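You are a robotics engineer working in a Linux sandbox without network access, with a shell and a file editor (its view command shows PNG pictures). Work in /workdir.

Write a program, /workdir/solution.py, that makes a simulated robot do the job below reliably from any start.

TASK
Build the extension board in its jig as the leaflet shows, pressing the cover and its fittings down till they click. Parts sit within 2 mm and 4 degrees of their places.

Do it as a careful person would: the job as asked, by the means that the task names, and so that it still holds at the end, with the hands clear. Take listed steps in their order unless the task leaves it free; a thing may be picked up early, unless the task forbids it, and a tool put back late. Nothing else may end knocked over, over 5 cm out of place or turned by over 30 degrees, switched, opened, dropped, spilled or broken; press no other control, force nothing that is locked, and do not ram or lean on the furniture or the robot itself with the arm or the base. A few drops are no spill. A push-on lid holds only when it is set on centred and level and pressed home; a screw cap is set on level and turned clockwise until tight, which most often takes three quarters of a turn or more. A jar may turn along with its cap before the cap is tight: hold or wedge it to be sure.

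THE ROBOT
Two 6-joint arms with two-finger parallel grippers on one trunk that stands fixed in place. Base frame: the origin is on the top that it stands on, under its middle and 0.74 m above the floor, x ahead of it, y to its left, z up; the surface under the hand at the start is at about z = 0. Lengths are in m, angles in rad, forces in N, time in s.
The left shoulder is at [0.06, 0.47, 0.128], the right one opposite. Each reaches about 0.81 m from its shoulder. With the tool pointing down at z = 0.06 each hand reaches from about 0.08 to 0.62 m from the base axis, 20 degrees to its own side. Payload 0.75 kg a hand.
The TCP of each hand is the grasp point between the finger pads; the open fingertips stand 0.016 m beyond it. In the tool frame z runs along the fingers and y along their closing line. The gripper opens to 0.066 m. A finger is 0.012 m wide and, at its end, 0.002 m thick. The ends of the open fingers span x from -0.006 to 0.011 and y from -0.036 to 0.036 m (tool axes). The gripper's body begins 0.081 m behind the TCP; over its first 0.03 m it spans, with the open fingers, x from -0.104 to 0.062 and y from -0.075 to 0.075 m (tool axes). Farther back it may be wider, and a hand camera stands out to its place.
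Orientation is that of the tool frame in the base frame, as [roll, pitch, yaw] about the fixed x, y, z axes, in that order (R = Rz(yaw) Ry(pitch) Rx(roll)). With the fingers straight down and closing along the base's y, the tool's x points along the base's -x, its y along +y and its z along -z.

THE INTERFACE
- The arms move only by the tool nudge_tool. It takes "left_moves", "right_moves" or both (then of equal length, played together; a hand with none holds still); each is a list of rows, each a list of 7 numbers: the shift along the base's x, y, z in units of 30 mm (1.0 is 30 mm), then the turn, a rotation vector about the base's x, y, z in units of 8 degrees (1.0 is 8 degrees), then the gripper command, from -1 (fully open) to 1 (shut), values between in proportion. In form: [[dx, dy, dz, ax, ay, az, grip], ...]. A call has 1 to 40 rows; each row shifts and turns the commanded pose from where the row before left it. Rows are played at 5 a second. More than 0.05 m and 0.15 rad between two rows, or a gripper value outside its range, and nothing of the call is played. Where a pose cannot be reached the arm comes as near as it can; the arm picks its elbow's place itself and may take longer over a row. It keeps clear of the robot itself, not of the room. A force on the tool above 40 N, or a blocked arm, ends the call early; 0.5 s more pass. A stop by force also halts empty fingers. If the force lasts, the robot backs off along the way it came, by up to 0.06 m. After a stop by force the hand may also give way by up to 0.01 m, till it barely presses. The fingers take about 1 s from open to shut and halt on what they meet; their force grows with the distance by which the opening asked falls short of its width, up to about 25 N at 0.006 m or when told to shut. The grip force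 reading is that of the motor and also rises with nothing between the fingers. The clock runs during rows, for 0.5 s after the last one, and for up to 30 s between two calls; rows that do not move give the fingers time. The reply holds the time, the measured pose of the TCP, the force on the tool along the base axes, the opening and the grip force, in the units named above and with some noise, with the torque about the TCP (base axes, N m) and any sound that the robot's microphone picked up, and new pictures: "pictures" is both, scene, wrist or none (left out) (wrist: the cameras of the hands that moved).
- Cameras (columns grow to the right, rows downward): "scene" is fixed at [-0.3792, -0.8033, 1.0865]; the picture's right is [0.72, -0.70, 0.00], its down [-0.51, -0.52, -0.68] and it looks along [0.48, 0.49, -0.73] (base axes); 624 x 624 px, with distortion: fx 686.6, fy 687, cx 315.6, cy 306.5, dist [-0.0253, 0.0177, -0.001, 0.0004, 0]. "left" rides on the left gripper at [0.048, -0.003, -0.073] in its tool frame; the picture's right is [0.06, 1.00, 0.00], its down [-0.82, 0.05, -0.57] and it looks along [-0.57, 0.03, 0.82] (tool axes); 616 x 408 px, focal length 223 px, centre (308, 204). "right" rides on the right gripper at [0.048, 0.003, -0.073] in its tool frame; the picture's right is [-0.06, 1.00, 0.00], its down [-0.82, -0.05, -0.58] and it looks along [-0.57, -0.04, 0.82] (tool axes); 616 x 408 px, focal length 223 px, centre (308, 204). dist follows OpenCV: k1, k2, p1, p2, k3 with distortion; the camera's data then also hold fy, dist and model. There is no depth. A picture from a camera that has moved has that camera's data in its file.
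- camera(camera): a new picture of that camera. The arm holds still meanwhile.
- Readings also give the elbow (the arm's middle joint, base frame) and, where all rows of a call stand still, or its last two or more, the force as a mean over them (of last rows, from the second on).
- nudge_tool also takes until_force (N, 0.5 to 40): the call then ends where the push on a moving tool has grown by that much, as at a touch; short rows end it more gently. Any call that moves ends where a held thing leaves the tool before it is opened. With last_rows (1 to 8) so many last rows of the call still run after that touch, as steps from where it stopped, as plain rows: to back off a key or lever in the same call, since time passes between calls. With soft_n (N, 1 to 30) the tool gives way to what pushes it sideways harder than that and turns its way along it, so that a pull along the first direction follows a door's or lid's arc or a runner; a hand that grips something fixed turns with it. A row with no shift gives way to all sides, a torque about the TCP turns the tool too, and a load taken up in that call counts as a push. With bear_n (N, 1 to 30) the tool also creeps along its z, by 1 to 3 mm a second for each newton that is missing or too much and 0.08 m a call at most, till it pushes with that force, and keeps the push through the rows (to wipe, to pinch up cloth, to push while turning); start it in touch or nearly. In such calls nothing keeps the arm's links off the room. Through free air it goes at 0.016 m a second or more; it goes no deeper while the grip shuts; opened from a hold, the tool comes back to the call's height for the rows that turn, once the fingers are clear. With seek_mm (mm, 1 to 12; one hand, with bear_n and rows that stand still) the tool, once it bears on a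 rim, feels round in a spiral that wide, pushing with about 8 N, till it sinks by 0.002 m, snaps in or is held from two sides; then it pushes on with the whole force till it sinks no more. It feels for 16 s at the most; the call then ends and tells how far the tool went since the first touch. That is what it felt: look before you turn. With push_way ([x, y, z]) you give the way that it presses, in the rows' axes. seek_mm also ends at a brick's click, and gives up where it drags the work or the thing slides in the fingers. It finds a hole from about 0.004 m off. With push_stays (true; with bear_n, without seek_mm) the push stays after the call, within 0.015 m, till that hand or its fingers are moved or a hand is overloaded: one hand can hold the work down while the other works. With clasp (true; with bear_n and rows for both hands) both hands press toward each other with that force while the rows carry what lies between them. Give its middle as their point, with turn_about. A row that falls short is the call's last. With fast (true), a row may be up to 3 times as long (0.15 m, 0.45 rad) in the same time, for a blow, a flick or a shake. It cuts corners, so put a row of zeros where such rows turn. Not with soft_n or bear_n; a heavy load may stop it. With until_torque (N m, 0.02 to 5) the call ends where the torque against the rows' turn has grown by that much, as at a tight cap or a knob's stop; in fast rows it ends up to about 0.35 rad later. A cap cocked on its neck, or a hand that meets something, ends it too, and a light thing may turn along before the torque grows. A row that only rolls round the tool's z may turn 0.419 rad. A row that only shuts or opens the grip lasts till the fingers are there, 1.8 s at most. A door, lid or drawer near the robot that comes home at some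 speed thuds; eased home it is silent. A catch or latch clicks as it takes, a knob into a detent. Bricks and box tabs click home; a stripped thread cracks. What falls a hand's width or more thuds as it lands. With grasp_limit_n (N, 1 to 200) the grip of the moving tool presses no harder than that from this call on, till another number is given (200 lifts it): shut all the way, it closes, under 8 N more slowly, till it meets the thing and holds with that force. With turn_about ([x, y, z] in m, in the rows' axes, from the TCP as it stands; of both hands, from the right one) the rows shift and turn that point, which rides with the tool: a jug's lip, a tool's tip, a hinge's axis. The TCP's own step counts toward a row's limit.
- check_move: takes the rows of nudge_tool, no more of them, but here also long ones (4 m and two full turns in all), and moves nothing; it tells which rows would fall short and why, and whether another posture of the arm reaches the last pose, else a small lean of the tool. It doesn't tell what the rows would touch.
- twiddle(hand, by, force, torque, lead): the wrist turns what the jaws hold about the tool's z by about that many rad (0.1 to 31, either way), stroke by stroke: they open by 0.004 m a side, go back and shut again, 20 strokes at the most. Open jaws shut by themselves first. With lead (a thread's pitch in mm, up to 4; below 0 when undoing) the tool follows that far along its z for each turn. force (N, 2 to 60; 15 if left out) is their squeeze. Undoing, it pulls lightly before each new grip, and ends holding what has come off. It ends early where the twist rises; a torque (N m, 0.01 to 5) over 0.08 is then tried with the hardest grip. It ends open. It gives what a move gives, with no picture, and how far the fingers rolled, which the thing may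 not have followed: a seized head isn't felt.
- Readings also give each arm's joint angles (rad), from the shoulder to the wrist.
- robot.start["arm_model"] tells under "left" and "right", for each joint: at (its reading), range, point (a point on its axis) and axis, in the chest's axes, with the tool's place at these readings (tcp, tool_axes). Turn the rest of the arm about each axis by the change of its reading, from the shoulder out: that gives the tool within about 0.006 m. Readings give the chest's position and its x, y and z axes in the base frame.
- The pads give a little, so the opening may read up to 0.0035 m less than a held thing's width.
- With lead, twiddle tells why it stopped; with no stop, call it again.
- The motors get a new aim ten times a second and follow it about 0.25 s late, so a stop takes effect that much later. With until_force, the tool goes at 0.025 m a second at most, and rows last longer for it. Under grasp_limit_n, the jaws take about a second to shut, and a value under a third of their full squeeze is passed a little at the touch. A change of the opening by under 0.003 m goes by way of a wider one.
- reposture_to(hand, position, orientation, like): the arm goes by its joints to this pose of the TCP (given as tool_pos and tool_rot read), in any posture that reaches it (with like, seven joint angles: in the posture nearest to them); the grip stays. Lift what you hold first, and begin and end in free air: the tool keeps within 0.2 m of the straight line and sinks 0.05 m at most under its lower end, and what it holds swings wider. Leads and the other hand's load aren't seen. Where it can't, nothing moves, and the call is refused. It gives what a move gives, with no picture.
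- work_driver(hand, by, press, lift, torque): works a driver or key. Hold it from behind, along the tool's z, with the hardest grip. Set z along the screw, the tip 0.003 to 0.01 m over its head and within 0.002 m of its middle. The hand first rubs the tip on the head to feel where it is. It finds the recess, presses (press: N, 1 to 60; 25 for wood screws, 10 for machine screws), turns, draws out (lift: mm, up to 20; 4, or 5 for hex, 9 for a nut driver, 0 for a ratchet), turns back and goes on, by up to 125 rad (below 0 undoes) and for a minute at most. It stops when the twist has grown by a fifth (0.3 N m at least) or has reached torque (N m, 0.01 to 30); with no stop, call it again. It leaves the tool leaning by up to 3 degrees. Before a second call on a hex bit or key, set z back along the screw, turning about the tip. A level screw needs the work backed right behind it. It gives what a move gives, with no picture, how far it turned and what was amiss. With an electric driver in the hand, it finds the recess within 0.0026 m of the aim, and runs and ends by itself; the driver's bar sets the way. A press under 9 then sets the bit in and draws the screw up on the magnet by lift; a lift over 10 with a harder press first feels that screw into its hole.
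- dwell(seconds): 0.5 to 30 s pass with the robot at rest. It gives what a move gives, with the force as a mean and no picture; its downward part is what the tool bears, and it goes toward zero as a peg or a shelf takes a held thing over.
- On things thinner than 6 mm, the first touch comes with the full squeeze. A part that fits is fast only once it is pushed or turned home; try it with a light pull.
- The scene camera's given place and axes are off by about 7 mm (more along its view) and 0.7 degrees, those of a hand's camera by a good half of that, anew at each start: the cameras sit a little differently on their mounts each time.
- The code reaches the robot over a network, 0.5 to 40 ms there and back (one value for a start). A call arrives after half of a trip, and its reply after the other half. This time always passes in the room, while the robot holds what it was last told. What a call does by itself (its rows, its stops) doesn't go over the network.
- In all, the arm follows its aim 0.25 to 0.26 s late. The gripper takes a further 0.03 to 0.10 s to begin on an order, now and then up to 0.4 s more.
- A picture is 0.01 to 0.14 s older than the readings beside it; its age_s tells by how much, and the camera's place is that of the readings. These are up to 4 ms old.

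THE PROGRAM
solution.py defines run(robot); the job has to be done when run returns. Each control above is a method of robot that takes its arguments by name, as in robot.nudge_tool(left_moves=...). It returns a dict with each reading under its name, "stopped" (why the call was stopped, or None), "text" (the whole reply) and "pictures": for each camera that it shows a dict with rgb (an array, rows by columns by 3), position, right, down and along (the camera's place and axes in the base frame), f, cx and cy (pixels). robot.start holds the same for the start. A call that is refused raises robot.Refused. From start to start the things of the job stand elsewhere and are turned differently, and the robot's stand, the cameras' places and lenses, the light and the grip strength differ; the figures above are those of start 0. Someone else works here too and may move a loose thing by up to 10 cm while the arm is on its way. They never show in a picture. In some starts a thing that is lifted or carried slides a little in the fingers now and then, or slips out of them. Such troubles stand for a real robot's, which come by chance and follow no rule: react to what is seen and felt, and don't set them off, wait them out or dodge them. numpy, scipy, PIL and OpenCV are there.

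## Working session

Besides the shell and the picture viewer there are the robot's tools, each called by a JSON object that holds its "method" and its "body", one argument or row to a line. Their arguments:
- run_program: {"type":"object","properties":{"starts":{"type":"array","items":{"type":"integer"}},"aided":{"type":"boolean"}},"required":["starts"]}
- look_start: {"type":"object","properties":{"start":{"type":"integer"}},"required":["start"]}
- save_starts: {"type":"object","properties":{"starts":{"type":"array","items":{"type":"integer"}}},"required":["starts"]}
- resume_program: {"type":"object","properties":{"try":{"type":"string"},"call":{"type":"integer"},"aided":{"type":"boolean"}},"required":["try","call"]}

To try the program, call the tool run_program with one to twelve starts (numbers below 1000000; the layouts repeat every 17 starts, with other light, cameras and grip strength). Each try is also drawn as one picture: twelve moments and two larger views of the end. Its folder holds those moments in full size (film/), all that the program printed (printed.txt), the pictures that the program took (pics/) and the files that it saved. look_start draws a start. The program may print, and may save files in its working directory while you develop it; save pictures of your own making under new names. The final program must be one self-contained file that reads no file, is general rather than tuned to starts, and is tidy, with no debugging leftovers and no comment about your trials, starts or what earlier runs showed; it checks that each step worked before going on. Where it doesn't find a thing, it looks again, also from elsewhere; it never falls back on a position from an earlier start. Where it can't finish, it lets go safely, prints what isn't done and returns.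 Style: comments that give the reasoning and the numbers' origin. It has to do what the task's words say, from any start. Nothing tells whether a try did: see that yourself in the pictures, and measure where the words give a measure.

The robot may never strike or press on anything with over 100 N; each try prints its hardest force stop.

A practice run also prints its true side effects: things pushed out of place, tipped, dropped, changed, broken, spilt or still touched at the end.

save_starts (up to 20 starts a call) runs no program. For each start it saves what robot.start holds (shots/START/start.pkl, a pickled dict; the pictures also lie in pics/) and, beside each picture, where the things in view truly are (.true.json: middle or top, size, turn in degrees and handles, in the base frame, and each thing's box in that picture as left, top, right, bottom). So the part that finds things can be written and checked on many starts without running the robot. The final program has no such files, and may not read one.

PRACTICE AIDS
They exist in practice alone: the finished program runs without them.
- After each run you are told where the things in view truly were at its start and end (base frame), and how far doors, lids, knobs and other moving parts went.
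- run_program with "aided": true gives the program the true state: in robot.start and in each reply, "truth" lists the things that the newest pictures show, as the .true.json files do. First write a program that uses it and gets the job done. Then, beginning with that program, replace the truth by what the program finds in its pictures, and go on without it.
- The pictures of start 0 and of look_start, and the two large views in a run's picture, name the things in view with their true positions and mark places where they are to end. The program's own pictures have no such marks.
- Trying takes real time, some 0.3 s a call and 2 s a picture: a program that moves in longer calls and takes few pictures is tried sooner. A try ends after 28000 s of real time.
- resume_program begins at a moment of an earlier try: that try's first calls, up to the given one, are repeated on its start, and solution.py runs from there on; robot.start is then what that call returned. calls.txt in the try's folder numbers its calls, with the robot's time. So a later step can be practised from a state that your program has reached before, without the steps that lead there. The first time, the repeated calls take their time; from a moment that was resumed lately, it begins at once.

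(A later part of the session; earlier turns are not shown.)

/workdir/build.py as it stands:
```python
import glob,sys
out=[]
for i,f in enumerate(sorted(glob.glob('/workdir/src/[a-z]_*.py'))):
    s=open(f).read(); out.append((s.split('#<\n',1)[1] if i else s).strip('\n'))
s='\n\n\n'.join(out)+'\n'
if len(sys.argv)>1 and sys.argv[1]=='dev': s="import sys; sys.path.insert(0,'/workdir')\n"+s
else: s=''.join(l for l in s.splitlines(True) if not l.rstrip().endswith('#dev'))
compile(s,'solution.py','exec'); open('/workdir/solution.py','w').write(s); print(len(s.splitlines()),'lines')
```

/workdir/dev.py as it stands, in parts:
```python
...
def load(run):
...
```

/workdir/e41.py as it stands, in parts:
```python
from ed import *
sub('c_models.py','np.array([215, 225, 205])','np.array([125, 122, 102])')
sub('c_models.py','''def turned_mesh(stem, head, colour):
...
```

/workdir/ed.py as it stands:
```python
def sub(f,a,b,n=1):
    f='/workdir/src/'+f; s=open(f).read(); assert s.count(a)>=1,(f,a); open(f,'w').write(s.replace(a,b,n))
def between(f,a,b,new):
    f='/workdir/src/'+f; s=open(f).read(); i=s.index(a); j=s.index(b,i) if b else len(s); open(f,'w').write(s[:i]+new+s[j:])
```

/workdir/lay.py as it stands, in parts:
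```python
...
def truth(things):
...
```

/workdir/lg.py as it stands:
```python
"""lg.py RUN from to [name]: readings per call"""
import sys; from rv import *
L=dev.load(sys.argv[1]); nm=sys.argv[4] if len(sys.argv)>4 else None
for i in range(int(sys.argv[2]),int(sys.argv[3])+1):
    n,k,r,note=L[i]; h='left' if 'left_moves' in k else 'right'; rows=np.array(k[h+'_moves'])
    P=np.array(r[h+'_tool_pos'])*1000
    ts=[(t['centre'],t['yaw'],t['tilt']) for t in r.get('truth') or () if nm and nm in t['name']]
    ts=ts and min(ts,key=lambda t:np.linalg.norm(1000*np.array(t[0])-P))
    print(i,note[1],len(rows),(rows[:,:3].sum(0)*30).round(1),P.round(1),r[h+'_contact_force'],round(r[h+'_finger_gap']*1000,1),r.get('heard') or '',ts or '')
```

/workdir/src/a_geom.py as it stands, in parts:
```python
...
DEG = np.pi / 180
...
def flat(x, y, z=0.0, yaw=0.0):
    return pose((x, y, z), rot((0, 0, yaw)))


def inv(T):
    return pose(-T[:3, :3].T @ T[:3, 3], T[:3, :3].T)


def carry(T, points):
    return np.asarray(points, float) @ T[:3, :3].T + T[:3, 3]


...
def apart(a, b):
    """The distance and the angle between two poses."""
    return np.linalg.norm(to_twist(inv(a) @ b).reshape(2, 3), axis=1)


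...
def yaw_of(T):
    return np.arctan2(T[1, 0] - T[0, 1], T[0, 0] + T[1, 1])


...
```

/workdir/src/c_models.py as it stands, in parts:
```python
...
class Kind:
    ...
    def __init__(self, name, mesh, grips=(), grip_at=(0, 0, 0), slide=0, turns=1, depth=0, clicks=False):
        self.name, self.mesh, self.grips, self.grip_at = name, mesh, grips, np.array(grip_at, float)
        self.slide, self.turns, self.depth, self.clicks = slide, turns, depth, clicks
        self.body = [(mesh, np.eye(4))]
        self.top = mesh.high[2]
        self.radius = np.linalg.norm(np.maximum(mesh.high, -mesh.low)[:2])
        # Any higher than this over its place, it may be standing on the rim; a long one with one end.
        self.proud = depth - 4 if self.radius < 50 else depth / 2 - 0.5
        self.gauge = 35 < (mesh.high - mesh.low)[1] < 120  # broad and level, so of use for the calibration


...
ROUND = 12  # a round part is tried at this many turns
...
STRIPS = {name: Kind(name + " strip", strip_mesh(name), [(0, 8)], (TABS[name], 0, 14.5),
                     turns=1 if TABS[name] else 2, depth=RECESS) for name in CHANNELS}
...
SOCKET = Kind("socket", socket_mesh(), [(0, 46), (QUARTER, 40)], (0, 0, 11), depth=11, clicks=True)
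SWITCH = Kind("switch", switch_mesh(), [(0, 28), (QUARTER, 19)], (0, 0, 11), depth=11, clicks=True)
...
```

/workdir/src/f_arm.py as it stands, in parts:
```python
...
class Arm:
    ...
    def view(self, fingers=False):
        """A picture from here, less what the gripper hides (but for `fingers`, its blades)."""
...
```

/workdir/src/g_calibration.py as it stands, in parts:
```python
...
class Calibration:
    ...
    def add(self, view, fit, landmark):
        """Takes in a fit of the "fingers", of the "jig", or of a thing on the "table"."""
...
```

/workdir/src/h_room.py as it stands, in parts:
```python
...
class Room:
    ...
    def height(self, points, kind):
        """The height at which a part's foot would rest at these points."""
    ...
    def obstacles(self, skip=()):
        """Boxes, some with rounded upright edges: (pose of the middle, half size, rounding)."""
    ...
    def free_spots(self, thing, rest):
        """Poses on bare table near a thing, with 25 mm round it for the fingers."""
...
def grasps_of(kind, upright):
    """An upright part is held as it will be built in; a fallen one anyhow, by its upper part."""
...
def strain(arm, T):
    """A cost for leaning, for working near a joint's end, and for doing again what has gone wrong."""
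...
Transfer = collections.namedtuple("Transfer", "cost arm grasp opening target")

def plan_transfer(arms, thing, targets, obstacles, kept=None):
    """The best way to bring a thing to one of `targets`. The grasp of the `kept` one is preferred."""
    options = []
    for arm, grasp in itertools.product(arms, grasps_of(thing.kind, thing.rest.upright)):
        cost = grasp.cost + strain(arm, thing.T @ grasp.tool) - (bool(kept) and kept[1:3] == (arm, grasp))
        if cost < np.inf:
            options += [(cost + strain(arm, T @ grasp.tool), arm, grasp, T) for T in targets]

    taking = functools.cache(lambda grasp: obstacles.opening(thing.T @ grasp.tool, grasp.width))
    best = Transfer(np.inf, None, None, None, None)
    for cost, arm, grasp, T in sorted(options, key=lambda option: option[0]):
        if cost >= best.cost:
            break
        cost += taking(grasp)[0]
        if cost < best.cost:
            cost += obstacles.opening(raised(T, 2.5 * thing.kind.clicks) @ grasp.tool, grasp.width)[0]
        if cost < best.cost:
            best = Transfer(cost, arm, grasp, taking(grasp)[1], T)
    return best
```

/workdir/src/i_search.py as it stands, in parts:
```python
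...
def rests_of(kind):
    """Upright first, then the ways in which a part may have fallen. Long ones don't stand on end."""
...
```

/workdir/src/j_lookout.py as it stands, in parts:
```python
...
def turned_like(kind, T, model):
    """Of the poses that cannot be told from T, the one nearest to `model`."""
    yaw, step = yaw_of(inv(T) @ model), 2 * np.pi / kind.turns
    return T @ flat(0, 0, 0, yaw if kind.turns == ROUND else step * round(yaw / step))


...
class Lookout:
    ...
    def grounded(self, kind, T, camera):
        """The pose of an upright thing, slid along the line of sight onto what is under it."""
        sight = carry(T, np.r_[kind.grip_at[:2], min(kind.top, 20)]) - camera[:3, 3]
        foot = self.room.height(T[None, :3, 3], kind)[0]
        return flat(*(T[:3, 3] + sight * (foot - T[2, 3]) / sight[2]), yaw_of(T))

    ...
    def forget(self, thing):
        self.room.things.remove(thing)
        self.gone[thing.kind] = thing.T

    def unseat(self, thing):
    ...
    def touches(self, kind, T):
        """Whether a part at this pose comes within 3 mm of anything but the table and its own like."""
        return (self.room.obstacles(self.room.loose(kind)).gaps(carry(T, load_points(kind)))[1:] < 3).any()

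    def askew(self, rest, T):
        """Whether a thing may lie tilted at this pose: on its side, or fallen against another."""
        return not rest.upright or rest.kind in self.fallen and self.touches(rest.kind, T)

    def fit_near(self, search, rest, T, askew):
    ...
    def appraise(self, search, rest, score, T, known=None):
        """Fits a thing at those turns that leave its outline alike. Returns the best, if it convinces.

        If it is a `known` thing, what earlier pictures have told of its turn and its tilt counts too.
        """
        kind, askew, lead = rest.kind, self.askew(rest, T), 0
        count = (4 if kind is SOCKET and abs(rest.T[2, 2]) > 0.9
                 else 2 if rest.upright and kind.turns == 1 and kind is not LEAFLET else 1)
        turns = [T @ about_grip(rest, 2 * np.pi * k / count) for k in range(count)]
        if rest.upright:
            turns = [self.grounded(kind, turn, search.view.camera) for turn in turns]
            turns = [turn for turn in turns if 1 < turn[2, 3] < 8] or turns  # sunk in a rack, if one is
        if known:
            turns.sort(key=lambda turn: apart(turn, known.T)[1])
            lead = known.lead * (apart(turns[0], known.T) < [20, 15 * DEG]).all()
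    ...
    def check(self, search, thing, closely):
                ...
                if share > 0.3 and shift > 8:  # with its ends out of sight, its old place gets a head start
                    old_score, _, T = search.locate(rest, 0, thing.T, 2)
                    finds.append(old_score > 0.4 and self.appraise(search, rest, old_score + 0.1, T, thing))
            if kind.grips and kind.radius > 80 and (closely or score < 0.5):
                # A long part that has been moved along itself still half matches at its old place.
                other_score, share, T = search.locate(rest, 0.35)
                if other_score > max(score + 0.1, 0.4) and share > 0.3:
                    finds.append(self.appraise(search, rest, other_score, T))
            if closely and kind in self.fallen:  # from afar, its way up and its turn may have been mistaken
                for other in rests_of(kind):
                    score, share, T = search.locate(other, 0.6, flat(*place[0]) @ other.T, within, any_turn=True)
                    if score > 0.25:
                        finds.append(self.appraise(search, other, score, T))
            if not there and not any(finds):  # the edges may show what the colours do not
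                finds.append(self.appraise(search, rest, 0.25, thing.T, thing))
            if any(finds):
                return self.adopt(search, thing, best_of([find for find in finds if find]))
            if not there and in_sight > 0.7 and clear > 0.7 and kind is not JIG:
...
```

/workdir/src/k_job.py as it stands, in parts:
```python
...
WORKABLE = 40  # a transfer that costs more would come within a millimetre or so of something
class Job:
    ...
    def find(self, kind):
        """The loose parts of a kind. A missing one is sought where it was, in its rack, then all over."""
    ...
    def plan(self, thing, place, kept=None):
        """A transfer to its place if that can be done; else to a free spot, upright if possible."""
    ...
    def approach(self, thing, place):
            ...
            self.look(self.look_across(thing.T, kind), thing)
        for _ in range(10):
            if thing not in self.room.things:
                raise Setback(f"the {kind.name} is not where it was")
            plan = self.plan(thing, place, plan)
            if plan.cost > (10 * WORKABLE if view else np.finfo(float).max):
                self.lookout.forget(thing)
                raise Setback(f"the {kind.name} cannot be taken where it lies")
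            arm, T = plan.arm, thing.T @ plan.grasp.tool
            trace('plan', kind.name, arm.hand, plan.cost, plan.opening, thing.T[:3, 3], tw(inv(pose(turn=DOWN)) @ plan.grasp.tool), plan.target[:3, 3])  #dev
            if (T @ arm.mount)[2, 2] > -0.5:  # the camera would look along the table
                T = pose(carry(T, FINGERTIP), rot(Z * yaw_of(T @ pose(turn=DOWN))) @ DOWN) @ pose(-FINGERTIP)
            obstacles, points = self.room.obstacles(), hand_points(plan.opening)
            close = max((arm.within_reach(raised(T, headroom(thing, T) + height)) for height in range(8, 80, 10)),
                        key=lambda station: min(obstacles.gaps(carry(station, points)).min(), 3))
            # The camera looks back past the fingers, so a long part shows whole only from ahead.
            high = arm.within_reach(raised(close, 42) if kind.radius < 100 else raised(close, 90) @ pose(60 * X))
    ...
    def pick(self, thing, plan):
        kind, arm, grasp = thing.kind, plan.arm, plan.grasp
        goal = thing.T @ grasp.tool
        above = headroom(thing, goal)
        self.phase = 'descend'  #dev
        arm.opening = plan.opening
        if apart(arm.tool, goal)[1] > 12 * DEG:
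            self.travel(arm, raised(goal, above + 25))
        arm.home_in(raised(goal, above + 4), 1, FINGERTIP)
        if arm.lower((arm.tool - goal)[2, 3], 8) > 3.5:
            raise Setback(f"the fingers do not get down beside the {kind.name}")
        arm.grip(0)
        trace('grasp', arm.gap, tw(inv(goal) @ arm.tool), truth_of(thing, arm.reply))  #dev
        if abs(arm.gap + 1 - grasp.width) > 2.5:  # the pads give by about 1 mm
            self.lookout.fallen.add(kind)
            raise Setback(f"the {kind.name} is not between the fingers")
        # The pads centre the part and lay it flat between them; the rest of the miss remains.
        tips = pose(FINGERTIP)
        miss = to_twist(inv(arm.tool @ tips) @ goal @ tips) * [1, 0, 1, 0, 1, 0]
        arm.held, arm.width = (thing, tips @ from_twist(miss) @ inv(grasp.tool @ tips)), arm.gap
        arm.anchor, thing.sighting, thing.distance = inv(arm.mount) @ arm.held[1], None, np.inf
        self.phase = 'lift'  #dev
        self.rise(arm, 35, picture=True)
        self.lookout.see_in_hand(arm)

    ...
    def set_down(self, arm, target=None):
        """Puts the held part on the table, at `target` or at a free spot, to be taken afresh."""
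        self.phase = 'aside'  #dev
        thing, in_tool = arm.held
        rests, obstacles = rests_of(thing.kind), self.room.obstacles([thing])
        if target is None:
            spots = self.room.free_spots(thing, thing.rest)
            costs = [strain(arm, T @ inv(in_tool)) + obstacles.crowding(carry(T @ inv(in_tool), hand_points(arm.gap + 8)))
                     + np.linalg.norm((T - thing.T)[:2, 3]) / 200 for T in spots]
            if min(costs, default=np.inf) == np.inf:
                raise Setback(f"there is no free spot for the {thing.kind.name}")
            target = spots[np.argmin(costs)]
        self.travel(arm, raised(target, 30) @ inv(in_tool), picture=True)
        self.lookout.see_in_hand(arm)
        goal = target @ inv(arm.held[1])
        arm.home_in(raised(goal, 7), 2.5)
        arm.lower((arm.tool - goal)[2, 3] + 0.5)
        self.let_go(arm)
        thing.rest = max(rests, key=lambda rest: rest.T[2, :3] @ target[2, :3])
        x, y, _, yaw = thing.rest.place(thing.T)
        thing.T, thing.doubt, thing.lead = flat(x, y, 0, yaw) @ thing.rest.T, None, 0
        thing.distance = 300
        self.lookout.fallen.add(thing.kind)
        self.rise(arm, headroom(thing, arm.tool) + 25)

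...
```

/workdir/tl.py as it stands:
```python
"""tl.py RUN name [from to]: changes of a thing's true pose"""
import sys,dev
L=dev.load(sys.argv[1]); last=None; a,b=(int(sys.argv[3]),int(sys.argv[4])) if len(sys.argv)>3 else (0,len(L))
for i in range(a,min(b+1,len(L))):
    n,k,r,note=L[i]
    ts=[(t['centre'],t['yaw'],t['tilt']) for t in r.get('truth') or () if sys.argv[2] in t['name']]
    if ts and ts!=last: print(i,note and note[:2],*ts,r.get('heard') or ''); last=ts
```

```bash
cd /workdir && export OMP_NUM_THREADS=1 && cat > z29.py <<'EOF'
"""things that moved before the program first touched them"""
import sys,glob,os,pickle,numpy as np,dev
N={'shell':'white lower shell','red strip':'red contact strip','green strip':'green contact strip','black strip':'black contact strip','cover':'blue cover','socket':'socket insert','switch':'switch module'}
n=0
for d in sorted(glob.glob('runs/0[123]*')):
    if not os.path.exists(d+'/log.pkl') or d<'runs/020': continue
    L=pickle.load(open(d+'/log.pkl','rb')); n+=1; last={}; touched=set(); socks=[]; out=[]
    for i,(nm,k,r,note) in enumerate(L):
        if note and note[1]=='descend' and note[0]!='socket': touched.add(N.get(note[0],note[0]))
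        for t in r.get('truth') or ():
            if t['name'] in touched or t['name']=='socket insert': continue
            c=1000*np.array(t['centre'])
            if t['name'] in last and np.linalg.norm(c-last[t['name']][0])>9: out.append(f"{i} {note and note[:2]} {t['name']} by {np.linalg.norm(c-last[t['name']][0]):.0f} dz {(c-last[t['name']][0])[2]:.0f} turn {(t['yaw']-last[t['name']][1]+180)%360-180:.0f} tilt {t['tilt']}")
            last[t['name']]=c,t['yaw']
    for o in out[:3]: print(d[5:],o)
print(n)
EOF
python z29.py
```

```text
021_start18 18 ('shell', 'close') white lower shell by 100 dz 0 turn -1 tilt 0
021_start20 32 ('shell', 'close') white lower shell by 83 dz 0 turn -1 tilt 0
027_start26 136 ('cover', 'close') blue cover by 70 dz 0 turn 0 tilt 0
027_start30 360 ('fuse holder', 'close') fuse holder by 95 dz 0 turn -1 tilt 0
027_start33 23 ('shell', 'close') white lower shell by 70 dz 0 turn 0 tilt 0
027_start38 109 ('terminal block', 'hover') terminal block by 55 dz 0 turn -4 tilt 0
027_start40 19 ('shell', 'close') white lower shell by 55 dz 0 turn 9 tilt 0
028_start39 295 ('pilot lens', 'hover') pilot lens by 69 dz 0 turn 1 tilt 0
029_start44 135 ('terminal block', 'close') terminal block by 70 dz 0 turn 4 tilt 0
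029_start47 148 ('cover', 'close') blue cover by 67 dz 0 turn 0 tilt 0
029_start50 130 ('terminal block', 'carry') leaflet by 15 dz 0 turn 3 tilt 0
029_start52 98 ('terminal block', 'hover') terminal block by 64 dz 0 turn -3 tilt 0
030_start59 21 ('shell', 'close') white lower shell by 68 dz 0 turn -2 tilt 0
031_start64 112 ('terminal block', 'hover') terminal block by 88 dz 0 turn 1 tilt 0
031_start71 159 ('cover', 'close') blue cover by 50 dz 0 turn 1 tilt 0
033_start73 145 ('terminal block', 'verify') blue cover by 80 dz 0 turn 0 tilt 0
033_start76 366 ('pilot lens', 'hover') pilot lens by 58 dz -4 turn -72 tilt 90
76
```

```bash
cd /workdir && export OMP_NUM_THREADS=1 && show(){ awk -v a=$2 -v b=$3 '$1>=a && $1<=b' runs/$1/trace.txt | grep -v "^[0-9]* \(${4:-home\|reg\|board\|reject}\)" | cut -c1-175; }; show 029_start50 108 131; python tl.py 029_start50 leaflet 0 200; python lg.py 029_start50 118 130; grep leaflet runs/029_start50/trace.txt | head -8
```

```text
115 over [0.8 -0.4 9.1 -0.1 -0.2 -0.1]
118 in [0.2 -0.1 0.1 0.2 0.1 -0.1] () [-3.3 1.5 0.4 -0.0 0.0 0.2]
121 seat black strip 0.53 0.52 489 [1.1 0.9 0.3] [1.1 -0.2 0.1 -0.1 -0.0 -0.1] [1.1 -0.6 0.1 -1.8 -0.0 -0.2]
121 truth [-3.3 0.9 0.4 -0.1 0.0 0.2]
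121 == terminal block 133.10
121 plan terminal block left 1.28 48 [596.1 354.0 0.0] [4.0 0.0 -25.0 -0.0 -0.0 -180.0] [302.2 116.1 13.8]
123 fit terminal block 0 0.79 0.65 162 8.29 [594.7 353.2 0.0]
123 plan terminal block left 0.27 48 [594.5 353.6 0.0] [4.0 0.0 -25.0 -0.0 -0.0 -180.0] [302.2 116.1 13.8]
124 fit terminal block 0 0.77 0.67 210 9.64 [594.8 353.4 0.0]
124 plan terminal block left 0.27 48 [594.5 353.7 0.0] [4.0 0.0 -25.0 -0.0 -0.0 -180.0] [302.2 116.1 13.8]
128 grasp 31.10 [0.8 0.2 0.9 0.0 -0.0 0.4] [-2.5 1.3 0.6 -0.4 0.0 0.0]
129 hand 0.63 0.63 184 [-0.5 0.0 0.3 0.0 -0.4 -0.3] [-0.7 0.0 0.6 0.1 -0.7 -0.4] 31.10
129 truth [-2.0 0.6 0.4 -0.1 0.0 0.3]
131 hand 0.63 0.64 184 [-0.6 -0.0 0.2 0.0 -0.6 -0.3] [-0.7 -0.0 0.3 0.0 -1.0 -0.3] 31.10
131 truth [-2.1 2.4 -0.1 0.0 0.0 0.8]
0 None ([0.605, 0.097, 0.133], -89.0, 0) 
123 ('terminal block', 'hover') ([0.608, 0.092, 0.133], -89.0, 0) 
130 ('terminal block', 'carry') ([0.593, 0.09, 0.133], -86.0, 0) 
118 insert 3 [ 0.  -0.  -2.6] [316.4 -52.5  42.2] [1.4, 2.3, 5.0] 7.0  
119 open 2 [0. 0. 0.] [316.1 -52.5  41.6] [2.2, 1.9, 2.1] 20.0  
120 verify 4 [ 2.1  4.1 43.4] [315.3 -52.9  68.6] [-1.1, -1.4, -4.5] 20.0  
121 verify 22 [-25.9  30.5   6.1] [292.2 -18.5  78. ] [3.1, 10.5, -0.4] 65.9  
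122 hover 30 [  -6.2 -460.4  109.1] [ 285.5 -476.3  202. ] [5.6, 0.7, 2.2] 65.9  
123 hover 20 [ 306.1 -128.4 -113.3] [594.3 360.7  82.9] [-1.8, 0.9, 1.2] 48.1  
124 close 7 [ -1.5  -1.  -41.8] [591.4 358.9  42.9] [0.2, 0.8, 2.5] 48.1  
125 descend 8 [ 1.   3.8 -4.4] [591.3 357.7  38. ] [2.4, -1.4, 3.0] 48.1  
126 descend 7 [ 0.  0. -8.] [590.9 357.7  30.1] [-3.1, -0.2, 1.6] 48.1  
127 descend 5 [ 0.   0.  -5.9] [592.5 357.5  24.5] [1.3, -1.9, 3.5] 48.1  
128 descend 5 [0. 0. 0.] [591.8 357.7  23.5] [-1.6, -0.6, 4.0] 31.1  
129 lift 6 [ 4.7 -1.2 53.8] [591.8 357.9  59.9] [-0.6, -0.6, -4.3] 31.1  
130 carry 40 [-278.4 -229.7    4.6] [316.9 134.6  81.3] [-5.4, 6.4, -0.4] 31.1  
0 fit leaflet 0 0.68 0.59 356 11.13 [521.4 111.6 0.0]
0 new leaflet 0 1.32 [519.8 112.1 5.8]
7 fit leaflet 0 0.69 0.71 104 18.36 [516.7 82.9 0.0]
10 fit leaflet 0 0.57 0.46 120 4.99 [527.2 37.0 0.0]
16 reject leaflet 0 0.25 0.20 208 7.87 [519.3 60.3 0.0]
151 fit leaflet 0 0.70 0.37 455 7.82 [510.0 80.9 0.0]
336 fit leaflet 0 0.70 0.56 353 18.27 [506.6 79.7 0.0]
```

```bash
cd /workdir && export OMP_NUM_THREADS=1 && cat > z30.py <<'EOF'
"""worst error of the believed leaflet pose after the survey"""
import sys,glob,os,pickle; from lay import *
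for d in sorted(sum((glob.glob('runs/'+p+'*') for p in sys.argv[1:]),[])):
    L=pickle.load(open(d+'/log.pkl','rb')); T0=None; E=[]
    for i,(nm,k,r,note) in enumerate(L):
        for kk,T in truth([t for t in r.get('truth') or () if t['name']=='leaflet']): T0=T
        if note and note[0]!='survey' and T0 is not None:
            for n,T,s in note[2]:
                if n=='leaflet': E.append(np.r_[(inv(T0)@T)[:2,3],np.degrees(yaw_of(inv(T0)@T))])
    E=np.array(E); print(d[5:],np.abs(E).max(0).round().astype(int),end='; ') if len(E) else print(d[5:],'none',end='; ')
EOF
python z30.py 030 031 033
```

```text
030_start48 [6 6 1]; 030_start50 [ 1 12  0]; 030_start54 [9 9 1]; 030_start55 [10 10  1]; 030_start56 [17  6  2]; 030_start57 [6 5 1]; 030_start58 [5 9 1]; 030_start59 [ 5 10  0]; 030_start60 [9 6 1]; 030_start61 [3 6 2]; 030_start62 [6 6 0]; 030_start63 [7 6 2]; 031_start64 [11  5  1]; 031_start65 [5 6 2]; 031_start66 [ 6 10  1]; 031_start67 [ 9 10  1]; 031_start68 [ 1 11  1]; 031_start69 [8 5 1]; 031_start70 [2 7 1]; 031_start71 [ 9 12  2]; 033_start72 [ 9 14  1]; 033_start73 [5 9 1]; 033_start74 [7 4 1]; 033_start75 [5 8 2]; 033_start76 [9 9 1]; 033_start77 [ 8 11  2]; 033_start78 [22  7  1]; 033_start79 [10 12  1]; 
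```

```bash
cd /workdir && export OMP_NUM_THREADS=1 && show(){ awk -v a=$2 -v b=$3 '$1>=a && $1<=b' runs/$1/trace.txt | grep  "^[0-9]* \(plan\|EV set\|grasp\|lost\)" | cut -c1-175; }; show 033_start78 164 226; show 033_start79 261 371
```

```text
164 EV setback socket carry the right arm was dropped for test in row 5 of 28
168 plan socket right 18.97 62 [381.6 -404.8 19.0] [11.6 0.0 -5.4 -0.0 -145.0 -0.0] [390.8 -410.6 19.9]
169 plan socket right 19.18 62 [382.3 -406.0 19.1] [-11.6 -0.0 -5.4 -171.7 -0.0 -54.1] [385.4 -411.8 19.9]
170 plan socket right 17.68 62 [382.1 -406.2 19.4] [-11.6 -0.0 -5.4 -171.7 -0.0 -54.1] [360.7 -410.6 19.9]
171 plan socket right 16.95 56 [383.8 -404.2 20.6] [0.0 -11.6 -5.4 -107.3 -107.3 -33.8] [392.9 -411.0 22.9]
172 plan socket right 14.16 62 [381.5 -407.2 21.7] [-7.4 0.0 -1.9 0.0 135.0 0.0] [360.9 -429.4 19.9]
174 plan socket right 16.10 62 [381.8 -403.8 20.3] [12.4 0.0 -6.5 -0.0 -140.0 -0.0] [388.0 -429.2 19.9]
175 plan socket right 16.67 56 [381.8 -405.4 20.1] [0.0 -12.4 -6.5 -104.1 -104.1 -37.9] [389.9 -410.6 22.9]
176 plan socket right 13.92 62 [382.4 -406.9 21.4] [6.0 0.0 -3.3 166.3 0.0 -68.9] [367.0 -426.3 19.9]
177 plan socket right 15.07 52 [384.2 -402.7 23.5] [0.0 -12.4 -6.5 -104.1 -104.1 -37.9] [390.2 -410.6 22.9]
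179 plan socket right 14.67 52 [383.4 -404.0 23.2] [0.0 -12.4 -6.5 -104.1 -104.1 -37.9] [386.4 -411.2 22.9]
180 EV setback socket close the pictures disagree about the socket
184 plan socket right 17.46 62 [381.8 -404.5 19.9] [-11.6 -0.0 -5.4 -171.7 -0.0 -54.1] [359.5 -380.6 19.9]
185 plan socket right 13.50 58 [380.4 -407.1 23.9] [-6.0 0.0 -3.3 0.0 135.0 0.0] [395.1 -428.0 19.9]
186 plan socket right 15.10 62 [381.9 -403.1 21.5] [13.1 0.0 -7.6 -0.0 -135.0 -0.0] [360.7 -399.4 19.9]
187 plan socket right 18.72 56 [384.0 -409.9 19.1] [-0.0 11.6 -5.4 107.3 -107.3 33.8] [354.9 -412.0 22.9]
188 plan socket right 18.39 62 [382.4 -406.2 19.5] [-11.6 -0.0 -5.4 -171.7 -0.0 -54.1] [358.0 -429.2 19.9]
189 plan socket right 13.98 58 [381.8 -405.1 25.3] [-7.4 0.0 -1.9 0.0 135.0 0.0] [392.8 -429.0 19.9]
190 plan socket right 15.01 62 [381.7 -403.0 21.7] [13.1 0.0 -7.6 -0.0 -135.0 -0.0] [357.4 -410.9 19.9]
191 plan socket right 19.09 56 [382.8 -406.4 20.5] [-0.0 11.6 -5.4 107.3 -107.3 33.8] [389.1 -410.6 22.9]
192 plan socket right 15.00 62 [381.1 -404.9 21.3] [-7.4 0.0 -1.9 0.0 135.0 0.0] [365.0 -428.0 19.9]
193 plan socket right 18.75 58 [382.8 -404.9 20.2] [-7.4 0.0 -1.9 0.0 135.0 0.0] [393.4 -411.2 19.9]
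194 EV setback socket close the pictures disagree about the socket
197 plan socket right 19.25 56 [382.2 -403.8 19.0] [-0.0 11.6 -5.4 107.3 -107.3 33.8] [386.6 -411.2 22.9]
198 plan socket right 14.73 62 [382.6 -406.3 21.5] [7.4 0.0 -1.9 166.3 0.0 -68.9] [391.6 -429.3 19.9]
199 plan socket right 14.09 62 [382.1 -402.7 22.0] [7.4 0.0 -1.9 166.3 0.0 -68.9] [392.5 -410.9 19.9]
200 plan socket right 15.18 56 [380.8 -406.8 22.0] [-0.0 13.1 -7.6 100.8 -100.8 41.8] [388.8 -429.4 22.9]
201 plan socket right 14.49 62 [382.9 -406.5 21.6] [-7.4 0.0 -1.9 0.0 135.0 0.0] [363.1 -428.9 19.9]
202 plan socket right 14.50 62 [382.2 -403.3 20.8] [-7.4 0.0 -1.9 0.0 135.0 0.0] [394.6 -428.3 19.9]
203 plan socket right 15.54 62 [382.4 -404.1 20.2] [-7.4 0.0 -1.9 0.0 135.0 0.0] [391.5 -429.3 19.9]
204 plan socket right 15.64 62 [382.4 -404.5 20.0] [-7.4 0.0 -1.9 0.0 135.0 0.0] [393.3 -411.2 19.9]
212 grasp 44.80 [-0.2 0.3 0.7 0.0 -0.2 -0.1] [-0.4 -0.9 -0.6 6.9 180.0 176.8]
223 EV setback socket open the socket had to be put down and taken another way
226 lost socket -0.09 1.00 [395.2 -399.7 19.9]
226 EV setback socket side the socket is not where it was
261 EV setback socket carry the right arm was dropped for test in row 13 of 18
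265 plan socket right 20.86 62 [408.2 -97.1 19.9] [-11.6 -0.0 -5.4 -171.7 -0.0 -54.1] [419.2 -99.4 19.9]
266 plan socket right 21.79 58 [406.4 -96.0 19.9] [-8.5 0.0 -2.6 0.0 130.0 0.0] [415.1 -98.1 19.9]
267 plan socket right 20.84 58 [406.5 -96.4 20.6] [7.4 0.0 -1.9 166.3 0.0 -68.9] [418.9 -99.4 19.9]
268 plan socket right 22.63 58 [407.1 -95.5 19.9] [10.1 0.0 -1.3 163.1 0.0 -76.1] [414.8 -127.9 19.9]
282 grasp 45.00 [0.1 -2.3 -0.6 0.9 -0.4 0.1] [-1.8 -0.4 -0.4 -121.6 180.0 178.0]
291 EV setback socket open the socket had to be put down and taken another way
294 plan socket right 0.47 62 [407.3 -141.9 0.0] [4.0 0.0 -26.5 -0.0 -0.0 -180.0] [303.4 -75.6 39.0]
295 plan socket right 14.07 62 [412.8 -132.2 18.6] [-7.9 -0.0 -25.4 -83.1 -0.0 -159.7] [450.0 -330.0 0.0]
296 plan socket right 4.21 56 [414.6 -135.7 15.6] [0.0 -8.9 -24.6 -19.6 19.6 88.4] [210.0 -240.0 0.0]
297 plan socket right 4.00 56 [404.6 -139.8 16.6] [0.0 -8.9 -24.6 -19.6 19.6 88.4] [210.0 -240.0 0.0]
298 plan socket right 2.77 56 [406.8 -138.9 14.0] [0.0 -8.9 -24.6 -19.6 19.6 88.4] [210.0 -240.0 0.0]
299 plan socket right 4.57 56 [407.2 -140.7 15.7] [0.0 -8.9 -24.6 -19.6 19.6 88.4] [180.0 -150.0 0.0]
300 plan socket right 8.98 58 [411.7 -143.6 16.8] [8.0 0.0 -25.4 31.3 0.0 -177.3] [210.0 -240.0 0.0]
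301 plan socket right 0.57 62 [406.8 -142.5 0.0] [4.0 0.0 -26.5 -0.0 -0.0 -180.0] [302.8 -74.6 39.0]
302 plan socket right 8.24 56 [408.2 -132.5 20.0] [0.0 -10.4 -22.9 -27.4 27.4 86.9] [210.0 -240.0 0.0]
311 grasp 0.00 [0.4 -1.7 0.4 0.4 0.1 0.1] [-20.6 10.3 -13.9 85.8 0.0 65.9]
311 EV setback socket descend the socket is not between the fingers
314 lost socket 0.40 1.00 [408.2 -132.5 20.0]
315 plan socket right 13.44 52 [381.0 -122.4 -4.9] [0.0 -4.0 -26.5 0.0 0.0 90.0] [303.0 -73.8 38.5]
316 plan socket right 1.08 62 [385.1 -128.2 0.2] [5.6 0.0 -26.5 9.4 0.0 -179.8] [303.1 -75.2 38.9]
317 plan socket right 8.00 56 [389.3 -129.2 16.6] [0.0 -9.7 -23.8 -23.5 23.5 87.8] [210.0 -210.0 0.0]
318 plan socket right 7.54 56 [386.0 -126.5 15.8] [0.0 -11.1 -22.0 -31.3 31.3 86.0] [480.0 -270.0 0.0]
319 plan socket right 8.68 52 [384.0 -124.4 13.7] [0.0 -11.1 -22.0 -31.3 31.3 86.0] [450.0 -270.0 0.0]
320 plan socket right 16.37 56 [388.1 -132.1 19.2] [0.0 -11.1 -22.0 -31.3 31.3 86.0] [450.0 -240.0 0.0]
321 plan socket right 6.86 52 [385.0 -125.6 14.8] [0.0 -11.1 -22.0 -31.3 31.3 86.0] [480.0 -270.0 0.0]
322 plan socket right 5.53 56 [385.2 -125.5 16.3] [0.0 -11.1 -22.0 -31.3 31.3 86.0] [450.0 -210.0 0.0]
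323 plan socket right 8.79 56 [385.0 -123.6 12.4] [0.0 -11.1 -22.0 -31.3 31.3 86.0] [450.0 -300.0 0.0]
324 plan socket right 16.70 52 [393.3 -126.1 20.2] [0.0 -13.1 -22.4 -35.2 35.2 84.9] [450.0 -270.0 0.0]
325 EV setback socket hover the pictures disagree about the socket
328 plan socket right 12.35 56 [385.2 -128.3 0.3] [0.0 -4.0 -26.5 0.0 0.0 90.0] [303.6 -75.3 38.9]
329 plan socket right 2.52 58 [382.2 -128.6 10.8] [12.8 0.0 -12.1 121.6 0.0 -132.7] [415.9 -171.5 19.9]
330 plan socket right 1.01 62 [395.4 -119.1 24.2] [12.1 0.0 -9.9 132.7 0.0 -121.6] [440.6 -120.9 19.9]
331 plan socket right 6.94 56 [389.0 -129.0 16.0] [0.0 -10.4 -22.9 -27.4 27.4 86.9] [450.0 -240.0 0.0]
332 plan socket right 6.06 56 [384.1 -125.4 15.4] [0.0 -10.4 -22.9 -27.4 27.4 86.9] [450.0 -300.0 0.0]
333 plan socket right 10.65 56 [388.0 -132.2 19.7] [-0.0 11.1 -22.0 31.3 31.3 -86.0] [210.0 -210.0 0.0]
334 plan socket right 9.73 56 [385.1 -124.8 14.0] [0.0 -11.1 -22.0 -31.3 31.3 86.0] [450.0 -300.0 0.0]
335 plan socket right 6.15 56 [382.7 -125.2 18.6] [0.0 -8.9 -24.6 -19.6 19.6 88.4] [450.0 -300.0 0.0]
336 plan socket right 8.35 52 [387.5 -128.2 14.5] [0.0 -11.1 -22.0 -31.3 31.3 86.0] [450.0 -300.0 0.0]
337 plan socket right 8.51 52 [386.0 -126.1 15.2] [0.0 -11.1 -22.0 -31.3 31.3 86.0] [480.0 -300.0 0.0]
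338 EV setback socket close the pictures disagree about the socket
341 plan socket right 14.97 56 [389.0 -119.5 -6.4] [-0.0 7.1 -26.4 9.4 9.4 -89.6] [303.5 -76.4 39.1]
342 plan socket right 1.93 62 [385.8 -127.7 0.6] [7.1 0.0 -26.4 18.8 0.0 -179.0] [303.4 -75.5 38.6]
343 plan socket right 1.07 62 [385.0 -128.5 0.8] [7.1 0.0 -26.4 18.8 0.0 -179.0] [302.9 -76.1 38.7]
347 grasp 45.00 [0.5 -0.0 1.9 -0.0 0.1 0.4] [-4.0 -1.6 -1.3 -0.6 0.0 0.6]
371 lost socket -0.33 1.00 [373.1 -142.1 11.1]
371 EV setback socket side the socket is not where it was
```

```bash
cd /workdir && export OMP_NUM_THREADS=1 && cat src/a_geom.py | sed -n 1,85p | grep -v "^$" | head -80; grep -n "grounded\|\.upright\|Transfer\|kind.turns" src/*.py | cut -c1-170
```

```text
import collections
import functools
import itertools
import cv2
import numpy as np
from scipy import ndimage, optimize
from scipy.spatial.transform import Rotation
from dev import trace, tw, truth_of  #dev
DEG = np.pi / 180
# ---------------------------------------------------------------------------------------------
# Poses: 4 x 4 matrices in mm. A twist is [shift in mm, rotation vector in rad].
# ---------------------------------------------------------------------------------------------
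def rot(vector):
    return cv2.Rodrigues(np.array(vector, float))[0]
def pose(place=(0, 0, 0), turn=None):
    T = np.eye(4)
    T[:3, 3] = place
    if turn is not None:
        T[:3, :3] = turn
    return T
def flat(x, y, z=0.0, yaw=0.0):
    return pose((x, y, z), rot((0, 0, yaw)))
def inv(T):
    return pose(-T[:3, :3].T @ T[:3, 3], T[:3, :3].T)
def carry(T, points):
    return np.asarray(points, float) @ T[:3, :3].T + T[:3, 3]
def rotvec(R):
    return Rotation.from_matrix(R).as_rotvec()
def from_twist(twist):
    return pose(twist[:3], rot(twist[3:6]))
def to_twist(T):
    return np.r_[T[:3, 3], rotvec(T[:3, :3])]
def apart(a, b):
    """The distance and the angle between two poses."""
    return np.linalg.norm(to_twist(inv(a) @ b).reshape(2, 3), axis=1)
def adjoint(T):
    """Turns a twist given in the frame T into the same motion in T's parent frame."""
    A = np.kron(np.eye(2), T[:3, :3])
    A[:3, 3:] = np.cross(T[:3, 3], T[:3, :3], axisb=0, axisc=0)
    return A
def reframe(T, doubt):
    """The covariance of a twist that is given in the frame T, in T's parent frame."""
    return adjoint(T) @ doubt @ adjoint(T).T
def yaw_of(T):
    return np.arctan2(T[1, 0] - T[0, 1], T[0, 0] + T[1, 1])
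def tilt_of(T):
    return np.arccos(np.clip(T[2, 2], -1, 1))
def wrap(angle):
    return (angle + np.pi) % (2 * np.pi) - np.pi
def spread(shift, turn):
    """Covariance of a twist from standard deviations in mm and degrees."""
    return np.diag(np.r_[np.broadcast_to(shift, 3), np.broadcast_to(turn, 3) * DEG] ** 2)
src/h_room.py:150:            if len(spots) >= (80 if rest.upright else 8):
src/h_room.py:281:Transfer = collections.namedtuple("Transfer", "cost arm grasp opening target")
src/h_room.py:287:    for arm, grasp in itertools.product(arms, grasps_of(thing.kind, thing.rest.upright)):
src/h_room.py:293:    best = Transfer(np.inf, None, None, None, None)
src/h_room.py:301:            best = Transfer(cost, arm, grasp, taking(grasp)[1], T)
src/i_search.py:32:        self.kind, self.upright = kind, turn[2, 2] > 0.9
src/i_search.py:72:    if kind.grips and kind.turns != ROUND:
src/j_lookout.py:16:    yaw, step = yaw_of(inv(T) @ model), 2 * np.pi / kind.turns
src/j_lookout.py:17:    return T @ flat(0, 0, 0, yaw if kind.turns == ROUND else step * round(yaw / step))
src/j_lookout.py:53:    def grounded(self, kind, T, camera):
src/j_lookout.py:65:            T = self.grounded(kind, T, camera)
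src/j_lookout.py:99:        return not rest.upright or rest.kind in self.fallen and self.touches(rest.kind, T)
src/j_lookout.py:106:        turn = 1 if kind.turns == ROUND and rest.upright else 20
src/j_lookout.py:142:                 else 2 if rest.upright and kind.turns == 1 and kind is not LEAFLET else 1)
src/j_lookout.py:144:        if rest.upright:
src/j_lookout.py:145:            turns = [self.grounded(kind, turn, search.view.camera) for turn in turns]
src/j_lookout.py:169:        return Find(score + fit.quality + 0.05 * rest.upright, rest, fit, lead, askew) if good else None
src/j_lookout.py:173:        seen = turned_like(kind, fit.T, inv(view.camera) @ thing.T) if find.rest.upright else fit.T
src/j_lookout.py:235:            for _ in range(3 if rest.upright else 2):
src/k_job.py:182:        kind, obstacles, best = thing.kind, self.room.obstacles([thing]), Transfer(np.inf, *[None] * 4)
src/k_job.py:183:        if thing.rest.upright and place is not None:
src/k_job.py:184:            turns = [flat(0, 0, 0, 2 * np.pi * k / kind.turns) for k in range(kind.turns)]
src/k_job.py:186:        sides = [rest for rest in rests_of(kind) if abs(rest.T[2, 2]) < 0.5 and not thing.rest.upright]
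```

```bash
cd /workdir && export OMP_NUM_THREADS=1 && cat > e42.py <<'EOF'
from ed import *
sub('c_models.py','''        self.body = [(mesh, np.eye(4))]
''','''        self.body = [(mesh, np.eye(4))]
        self.symmetries = [flat(0, 0, 0, 2 * np.pi * k / turns) for k in range(turns)]
''')
sub('i_search.py','''        self.kind, self.upright = kind, turn[2, 2] > 0.9
''','''        self.kind, self.upright, self.sideways = kind, turn[2, 2] > 0.9, abs(turn[2, 2]) < 0.1
        # A fallen part lies square unless it rests on a rocker, a tab or the edge of a flange.
        self.square = self.upright or not (kind in (SWITCH, *STRIPS.values()) or kind is SOCKET and self.sideways)
''')
sub('j_lookout.py','''    def grounded(self, kind, T, camera):
        """The pose of an upright thing, slid along the line of sight onto what is under it."""
        sight = carry(T, np.r_[kind.grip_at[:2], min(kind.top, 20)]) - camera[:3, 3]
        foot = self.room.height(T[None, :3, 3], kind)[0]
        return flat(*(T[:3, 3] + sight * (foot - T[2, 3]) / sight[2]), yaw_of(T))
''','''    def grounded(self, rest, T, camera):
        """The pose of a thing that lies square, slid along the line of sight onto what is under it."""
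        kind, place = rest.kind, rest.place(T)
        sight = carry(T, np.r_[kind.grip_at[:2], min(kind.top, 20)]) - camera[:3, 3]
        place[:3] += sight * (self.room.height(place[None], kind)[0] - place[2]) / sight[2]
        return flat(*place) @ rest.T
''')
sub('j_lookout.py','T = self.grounded(kind, T, camera)','T = self.grounded(thing.rest, T, camera)')
sub('j_lookout.py','self.grounded(kind, turn, search','self.grounded(rest, turn, search')
sub('j_lookout.py','''        """Whether a thing may lie tilted at this pose: on its side, or fallen against another."""
        return not rest.upright or rest.kind in self.fallen and self.touches(rest.kind, T)
''','''        """Whether a thing may lie tilted at this pose: by its shape, or fallen against another."""
        return not rest.square or (rest.kind in self.fallen or not rest.upright) and self.touches(rest.kind, T)
''')
sub('j_lookout.py','kind.turns == ROUND and rest.upright else 20','kind.turns == ROUND and not rest.sideways else 20')
sub('j_lookout.py','kind is SOCKET and abs(rest.T[2, 2]) > 0.9','kind is SOCKET and not rest.sideways')
sub('j_lookout.py','seen = turned_like(kind, fit.T, inv(view.camera) @ thing.T) if find.rest.upright else fit.T','seen = fit.T if find.rest.sideways else turned_like(kind, fit.T, inv(view.camera) @ thing.T)')
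sub('j_lookout.py','''            if closely and kind in self.fallen:  # from afar, its way up and its turn may have been mistaken
''','''            # From afar, its way up may have been mistaken. A round part topples even if only shifted.
            if closely and (kind in self.fallen or kind.turns == ROUND):
''')
sub('j_lookout.py','''        self.gone[thing.kind] = thing.T
''','''        self.gone[thing.kind] = thing.T
''')
sub('h_room.py','"cost arm grasp opening target"','"cost arm grasp tool opening target"')
between('h_room.py','def plan_transfer(','        if cost < np.inf:','''def plan_transfer(arms, thing, targets, obstacles, kept=None):
    """The best way to bring a thing to one of `targets`.

    A change from the `kept` one needs new pictures. These scatter more for a fallen part, so the
    change has to gain more there.
    """
    options = []
    for arm, grasp in itertools.product(arms, grasps_of(thing.kind, thing.rest.upright)):
        tool = thing.T @ grasp.tool
        cost = grasp.cost + strain(arm, tool)
        if kept and arm is kept.arm and (apart(tool, kept.tool) < [15, 10 * DEG]).all():
            cost -= 1 if thing.rest.upright else 4
''')
sub('h_room.py','Transfer(np.inf, None, None, None, None)','NO_TRANSFER')
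sub('h_room.py','Transfer(cost, arm, grasp, taking','Transfer(cost, arm, grasp, thing.T @ grasp.tool, taking')
sub('h_room.py','''tool opening target")
''','''tool opening target")
NO_TRANSFER = Transfer(np.inf, *[None] * 5)
''')
sub('k_job.py','Transfer(np.inf, *[None] * 4)','NO_TRANSFER')
sub('k_job.py','''            turns = [flat(0, 0, 0, 2 * np.pi * k / kind.turns) for k in range(kind.turns)]
            best = plan_transfer(self.arms, thing, [self.lookout.board @ place @ turn for turn in turns], obstacles, kept)
        sides = [rest for rest in rests_of(kind) if abs(rest.T[2, 2]) < 0.5 and not thing.rest.upright]
        for rests in (rests_of(kind)[:1], sides):
            if best.cost > WORKABLE:
                spots = [T for rest in rests for T in self.room.free_spots(thing, rest)]
''','''            seats = [self.lookout.board @ place @ turn for turn in kind.symmetries]
            best = plan_transfer(self.arms, thing, seats, obstacles, kept)
        sides = [rest for rest in rests_of(kind) if rest.sideways and not thing.rest.upright]
        for rests, turns in ((rests_of(kind)[:1], kind.symmetries[:1]), (sides, kind.symmetries)):
            if best.cost > WORKABLE:
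                spots = [T @ turn for rest in rests for T in self.room.free_spots(thing, rest) for turn in turns]
''')
sub('k_job.py','arm, T = plan.arm, thing.T @ plan.grasp.tool','arm, T = plan.arm, plan.tool')
sub('k_job.py','''        kind, arm, grasp = thing.kind, plan.arm, plan.grasp
        goal = thing.T @ grasp.tool
''','''        kind, arm, grasp, goal = thing.kind, plan.arm, plan.grasp, plan.tool
''')
sub('k_job.py','''        rests, obstacles = rests_of(thing.kind), self.room.obstacles([thing])
''','''        obstacles = self.room.obstacles([thing])
''')
sub('k_job.py','''        thing.rest = max(rests, key=lambda rest: rest.T[2, :3] @ target[2, :3])
        x, y, _, yaw = thing.rest.place(thing.T)
''','''        thing.rest, turn = max(itertools.product(rests_of(thing.kind), thing.kind.symmetries),
                               key=lambda pair: pair[0].T[2, :3] @ (target @ pair[1])[2, :3])
        x, y, _, yaw = thing.rest.place(thing.T @ turn)
''')
EOF
cat ed.py; python e42.py && sed -n '/^def plan_transfer/,$p' src/h_room.py
```

```text
def sub(f,a,b,n=1):
    f='/workdir/src/'+f; s=open(f).read(); assert s.count(a)>=1,(f,a); open(f,'w').write(s.replace(a,b,n))
def between(f,a,b,new):
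    f='/workdir/src/'+f; s=open(f).read(); i=s.index(a); j=s.index(b,i) if b else len(s); open(f,'w').write(s[:i]+new+s[j:])
def plan_transfer(arms, thing, targets, obstacles, kept=None):
    """The best way to bring a thing to one of `targets`.

    A change from the `kept` one needs new pictures. These scatter more for a fallen part, so the
    change has to gain more there.
    """
    options = []
    for arm, grasp in itertools.product(arms, grasps_of(thing.kind, thing.rest.upright)):
        tool = thing.T @ grasp.tool
        cost = grasp.cost + strain(arm, tool)
        if kept and arm is kept.arm and (apart(tool, kept.tool) < [15, 10 * DEG]).all():
            cost -= 1 if thing.rest.upright else 4
        if cost < np.inf:
            options += [(cost + strain(arm, T @ grasp.tool), arm, grasp, T) for T in targets]

    taking = functools.cache(lambda grasp: obstacles.opening(thing.T @ grasp.tool, grasp.width))
    best = NO_TRANSFER
    for cost, arm, grasp, T in sorted(options, key=lambda option: option[0]):
        if cost >= best.cost:
            break
        cost += taking(grasp)[0]
        if cost < best.cost:
            cost += obstacles.opening(raised(T, 2.5 * thing.kind.clicks) @ grasp.tool, grasp.width)[0]
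        if cost < best.cost:
            best = Transfer(cost, arm, grasp, thing.T @ grasp.tool, taking(grasp)[1], T)
    return best
```

```bash
cd /workdir && python build.py dev
```

```text
2341 lines
```

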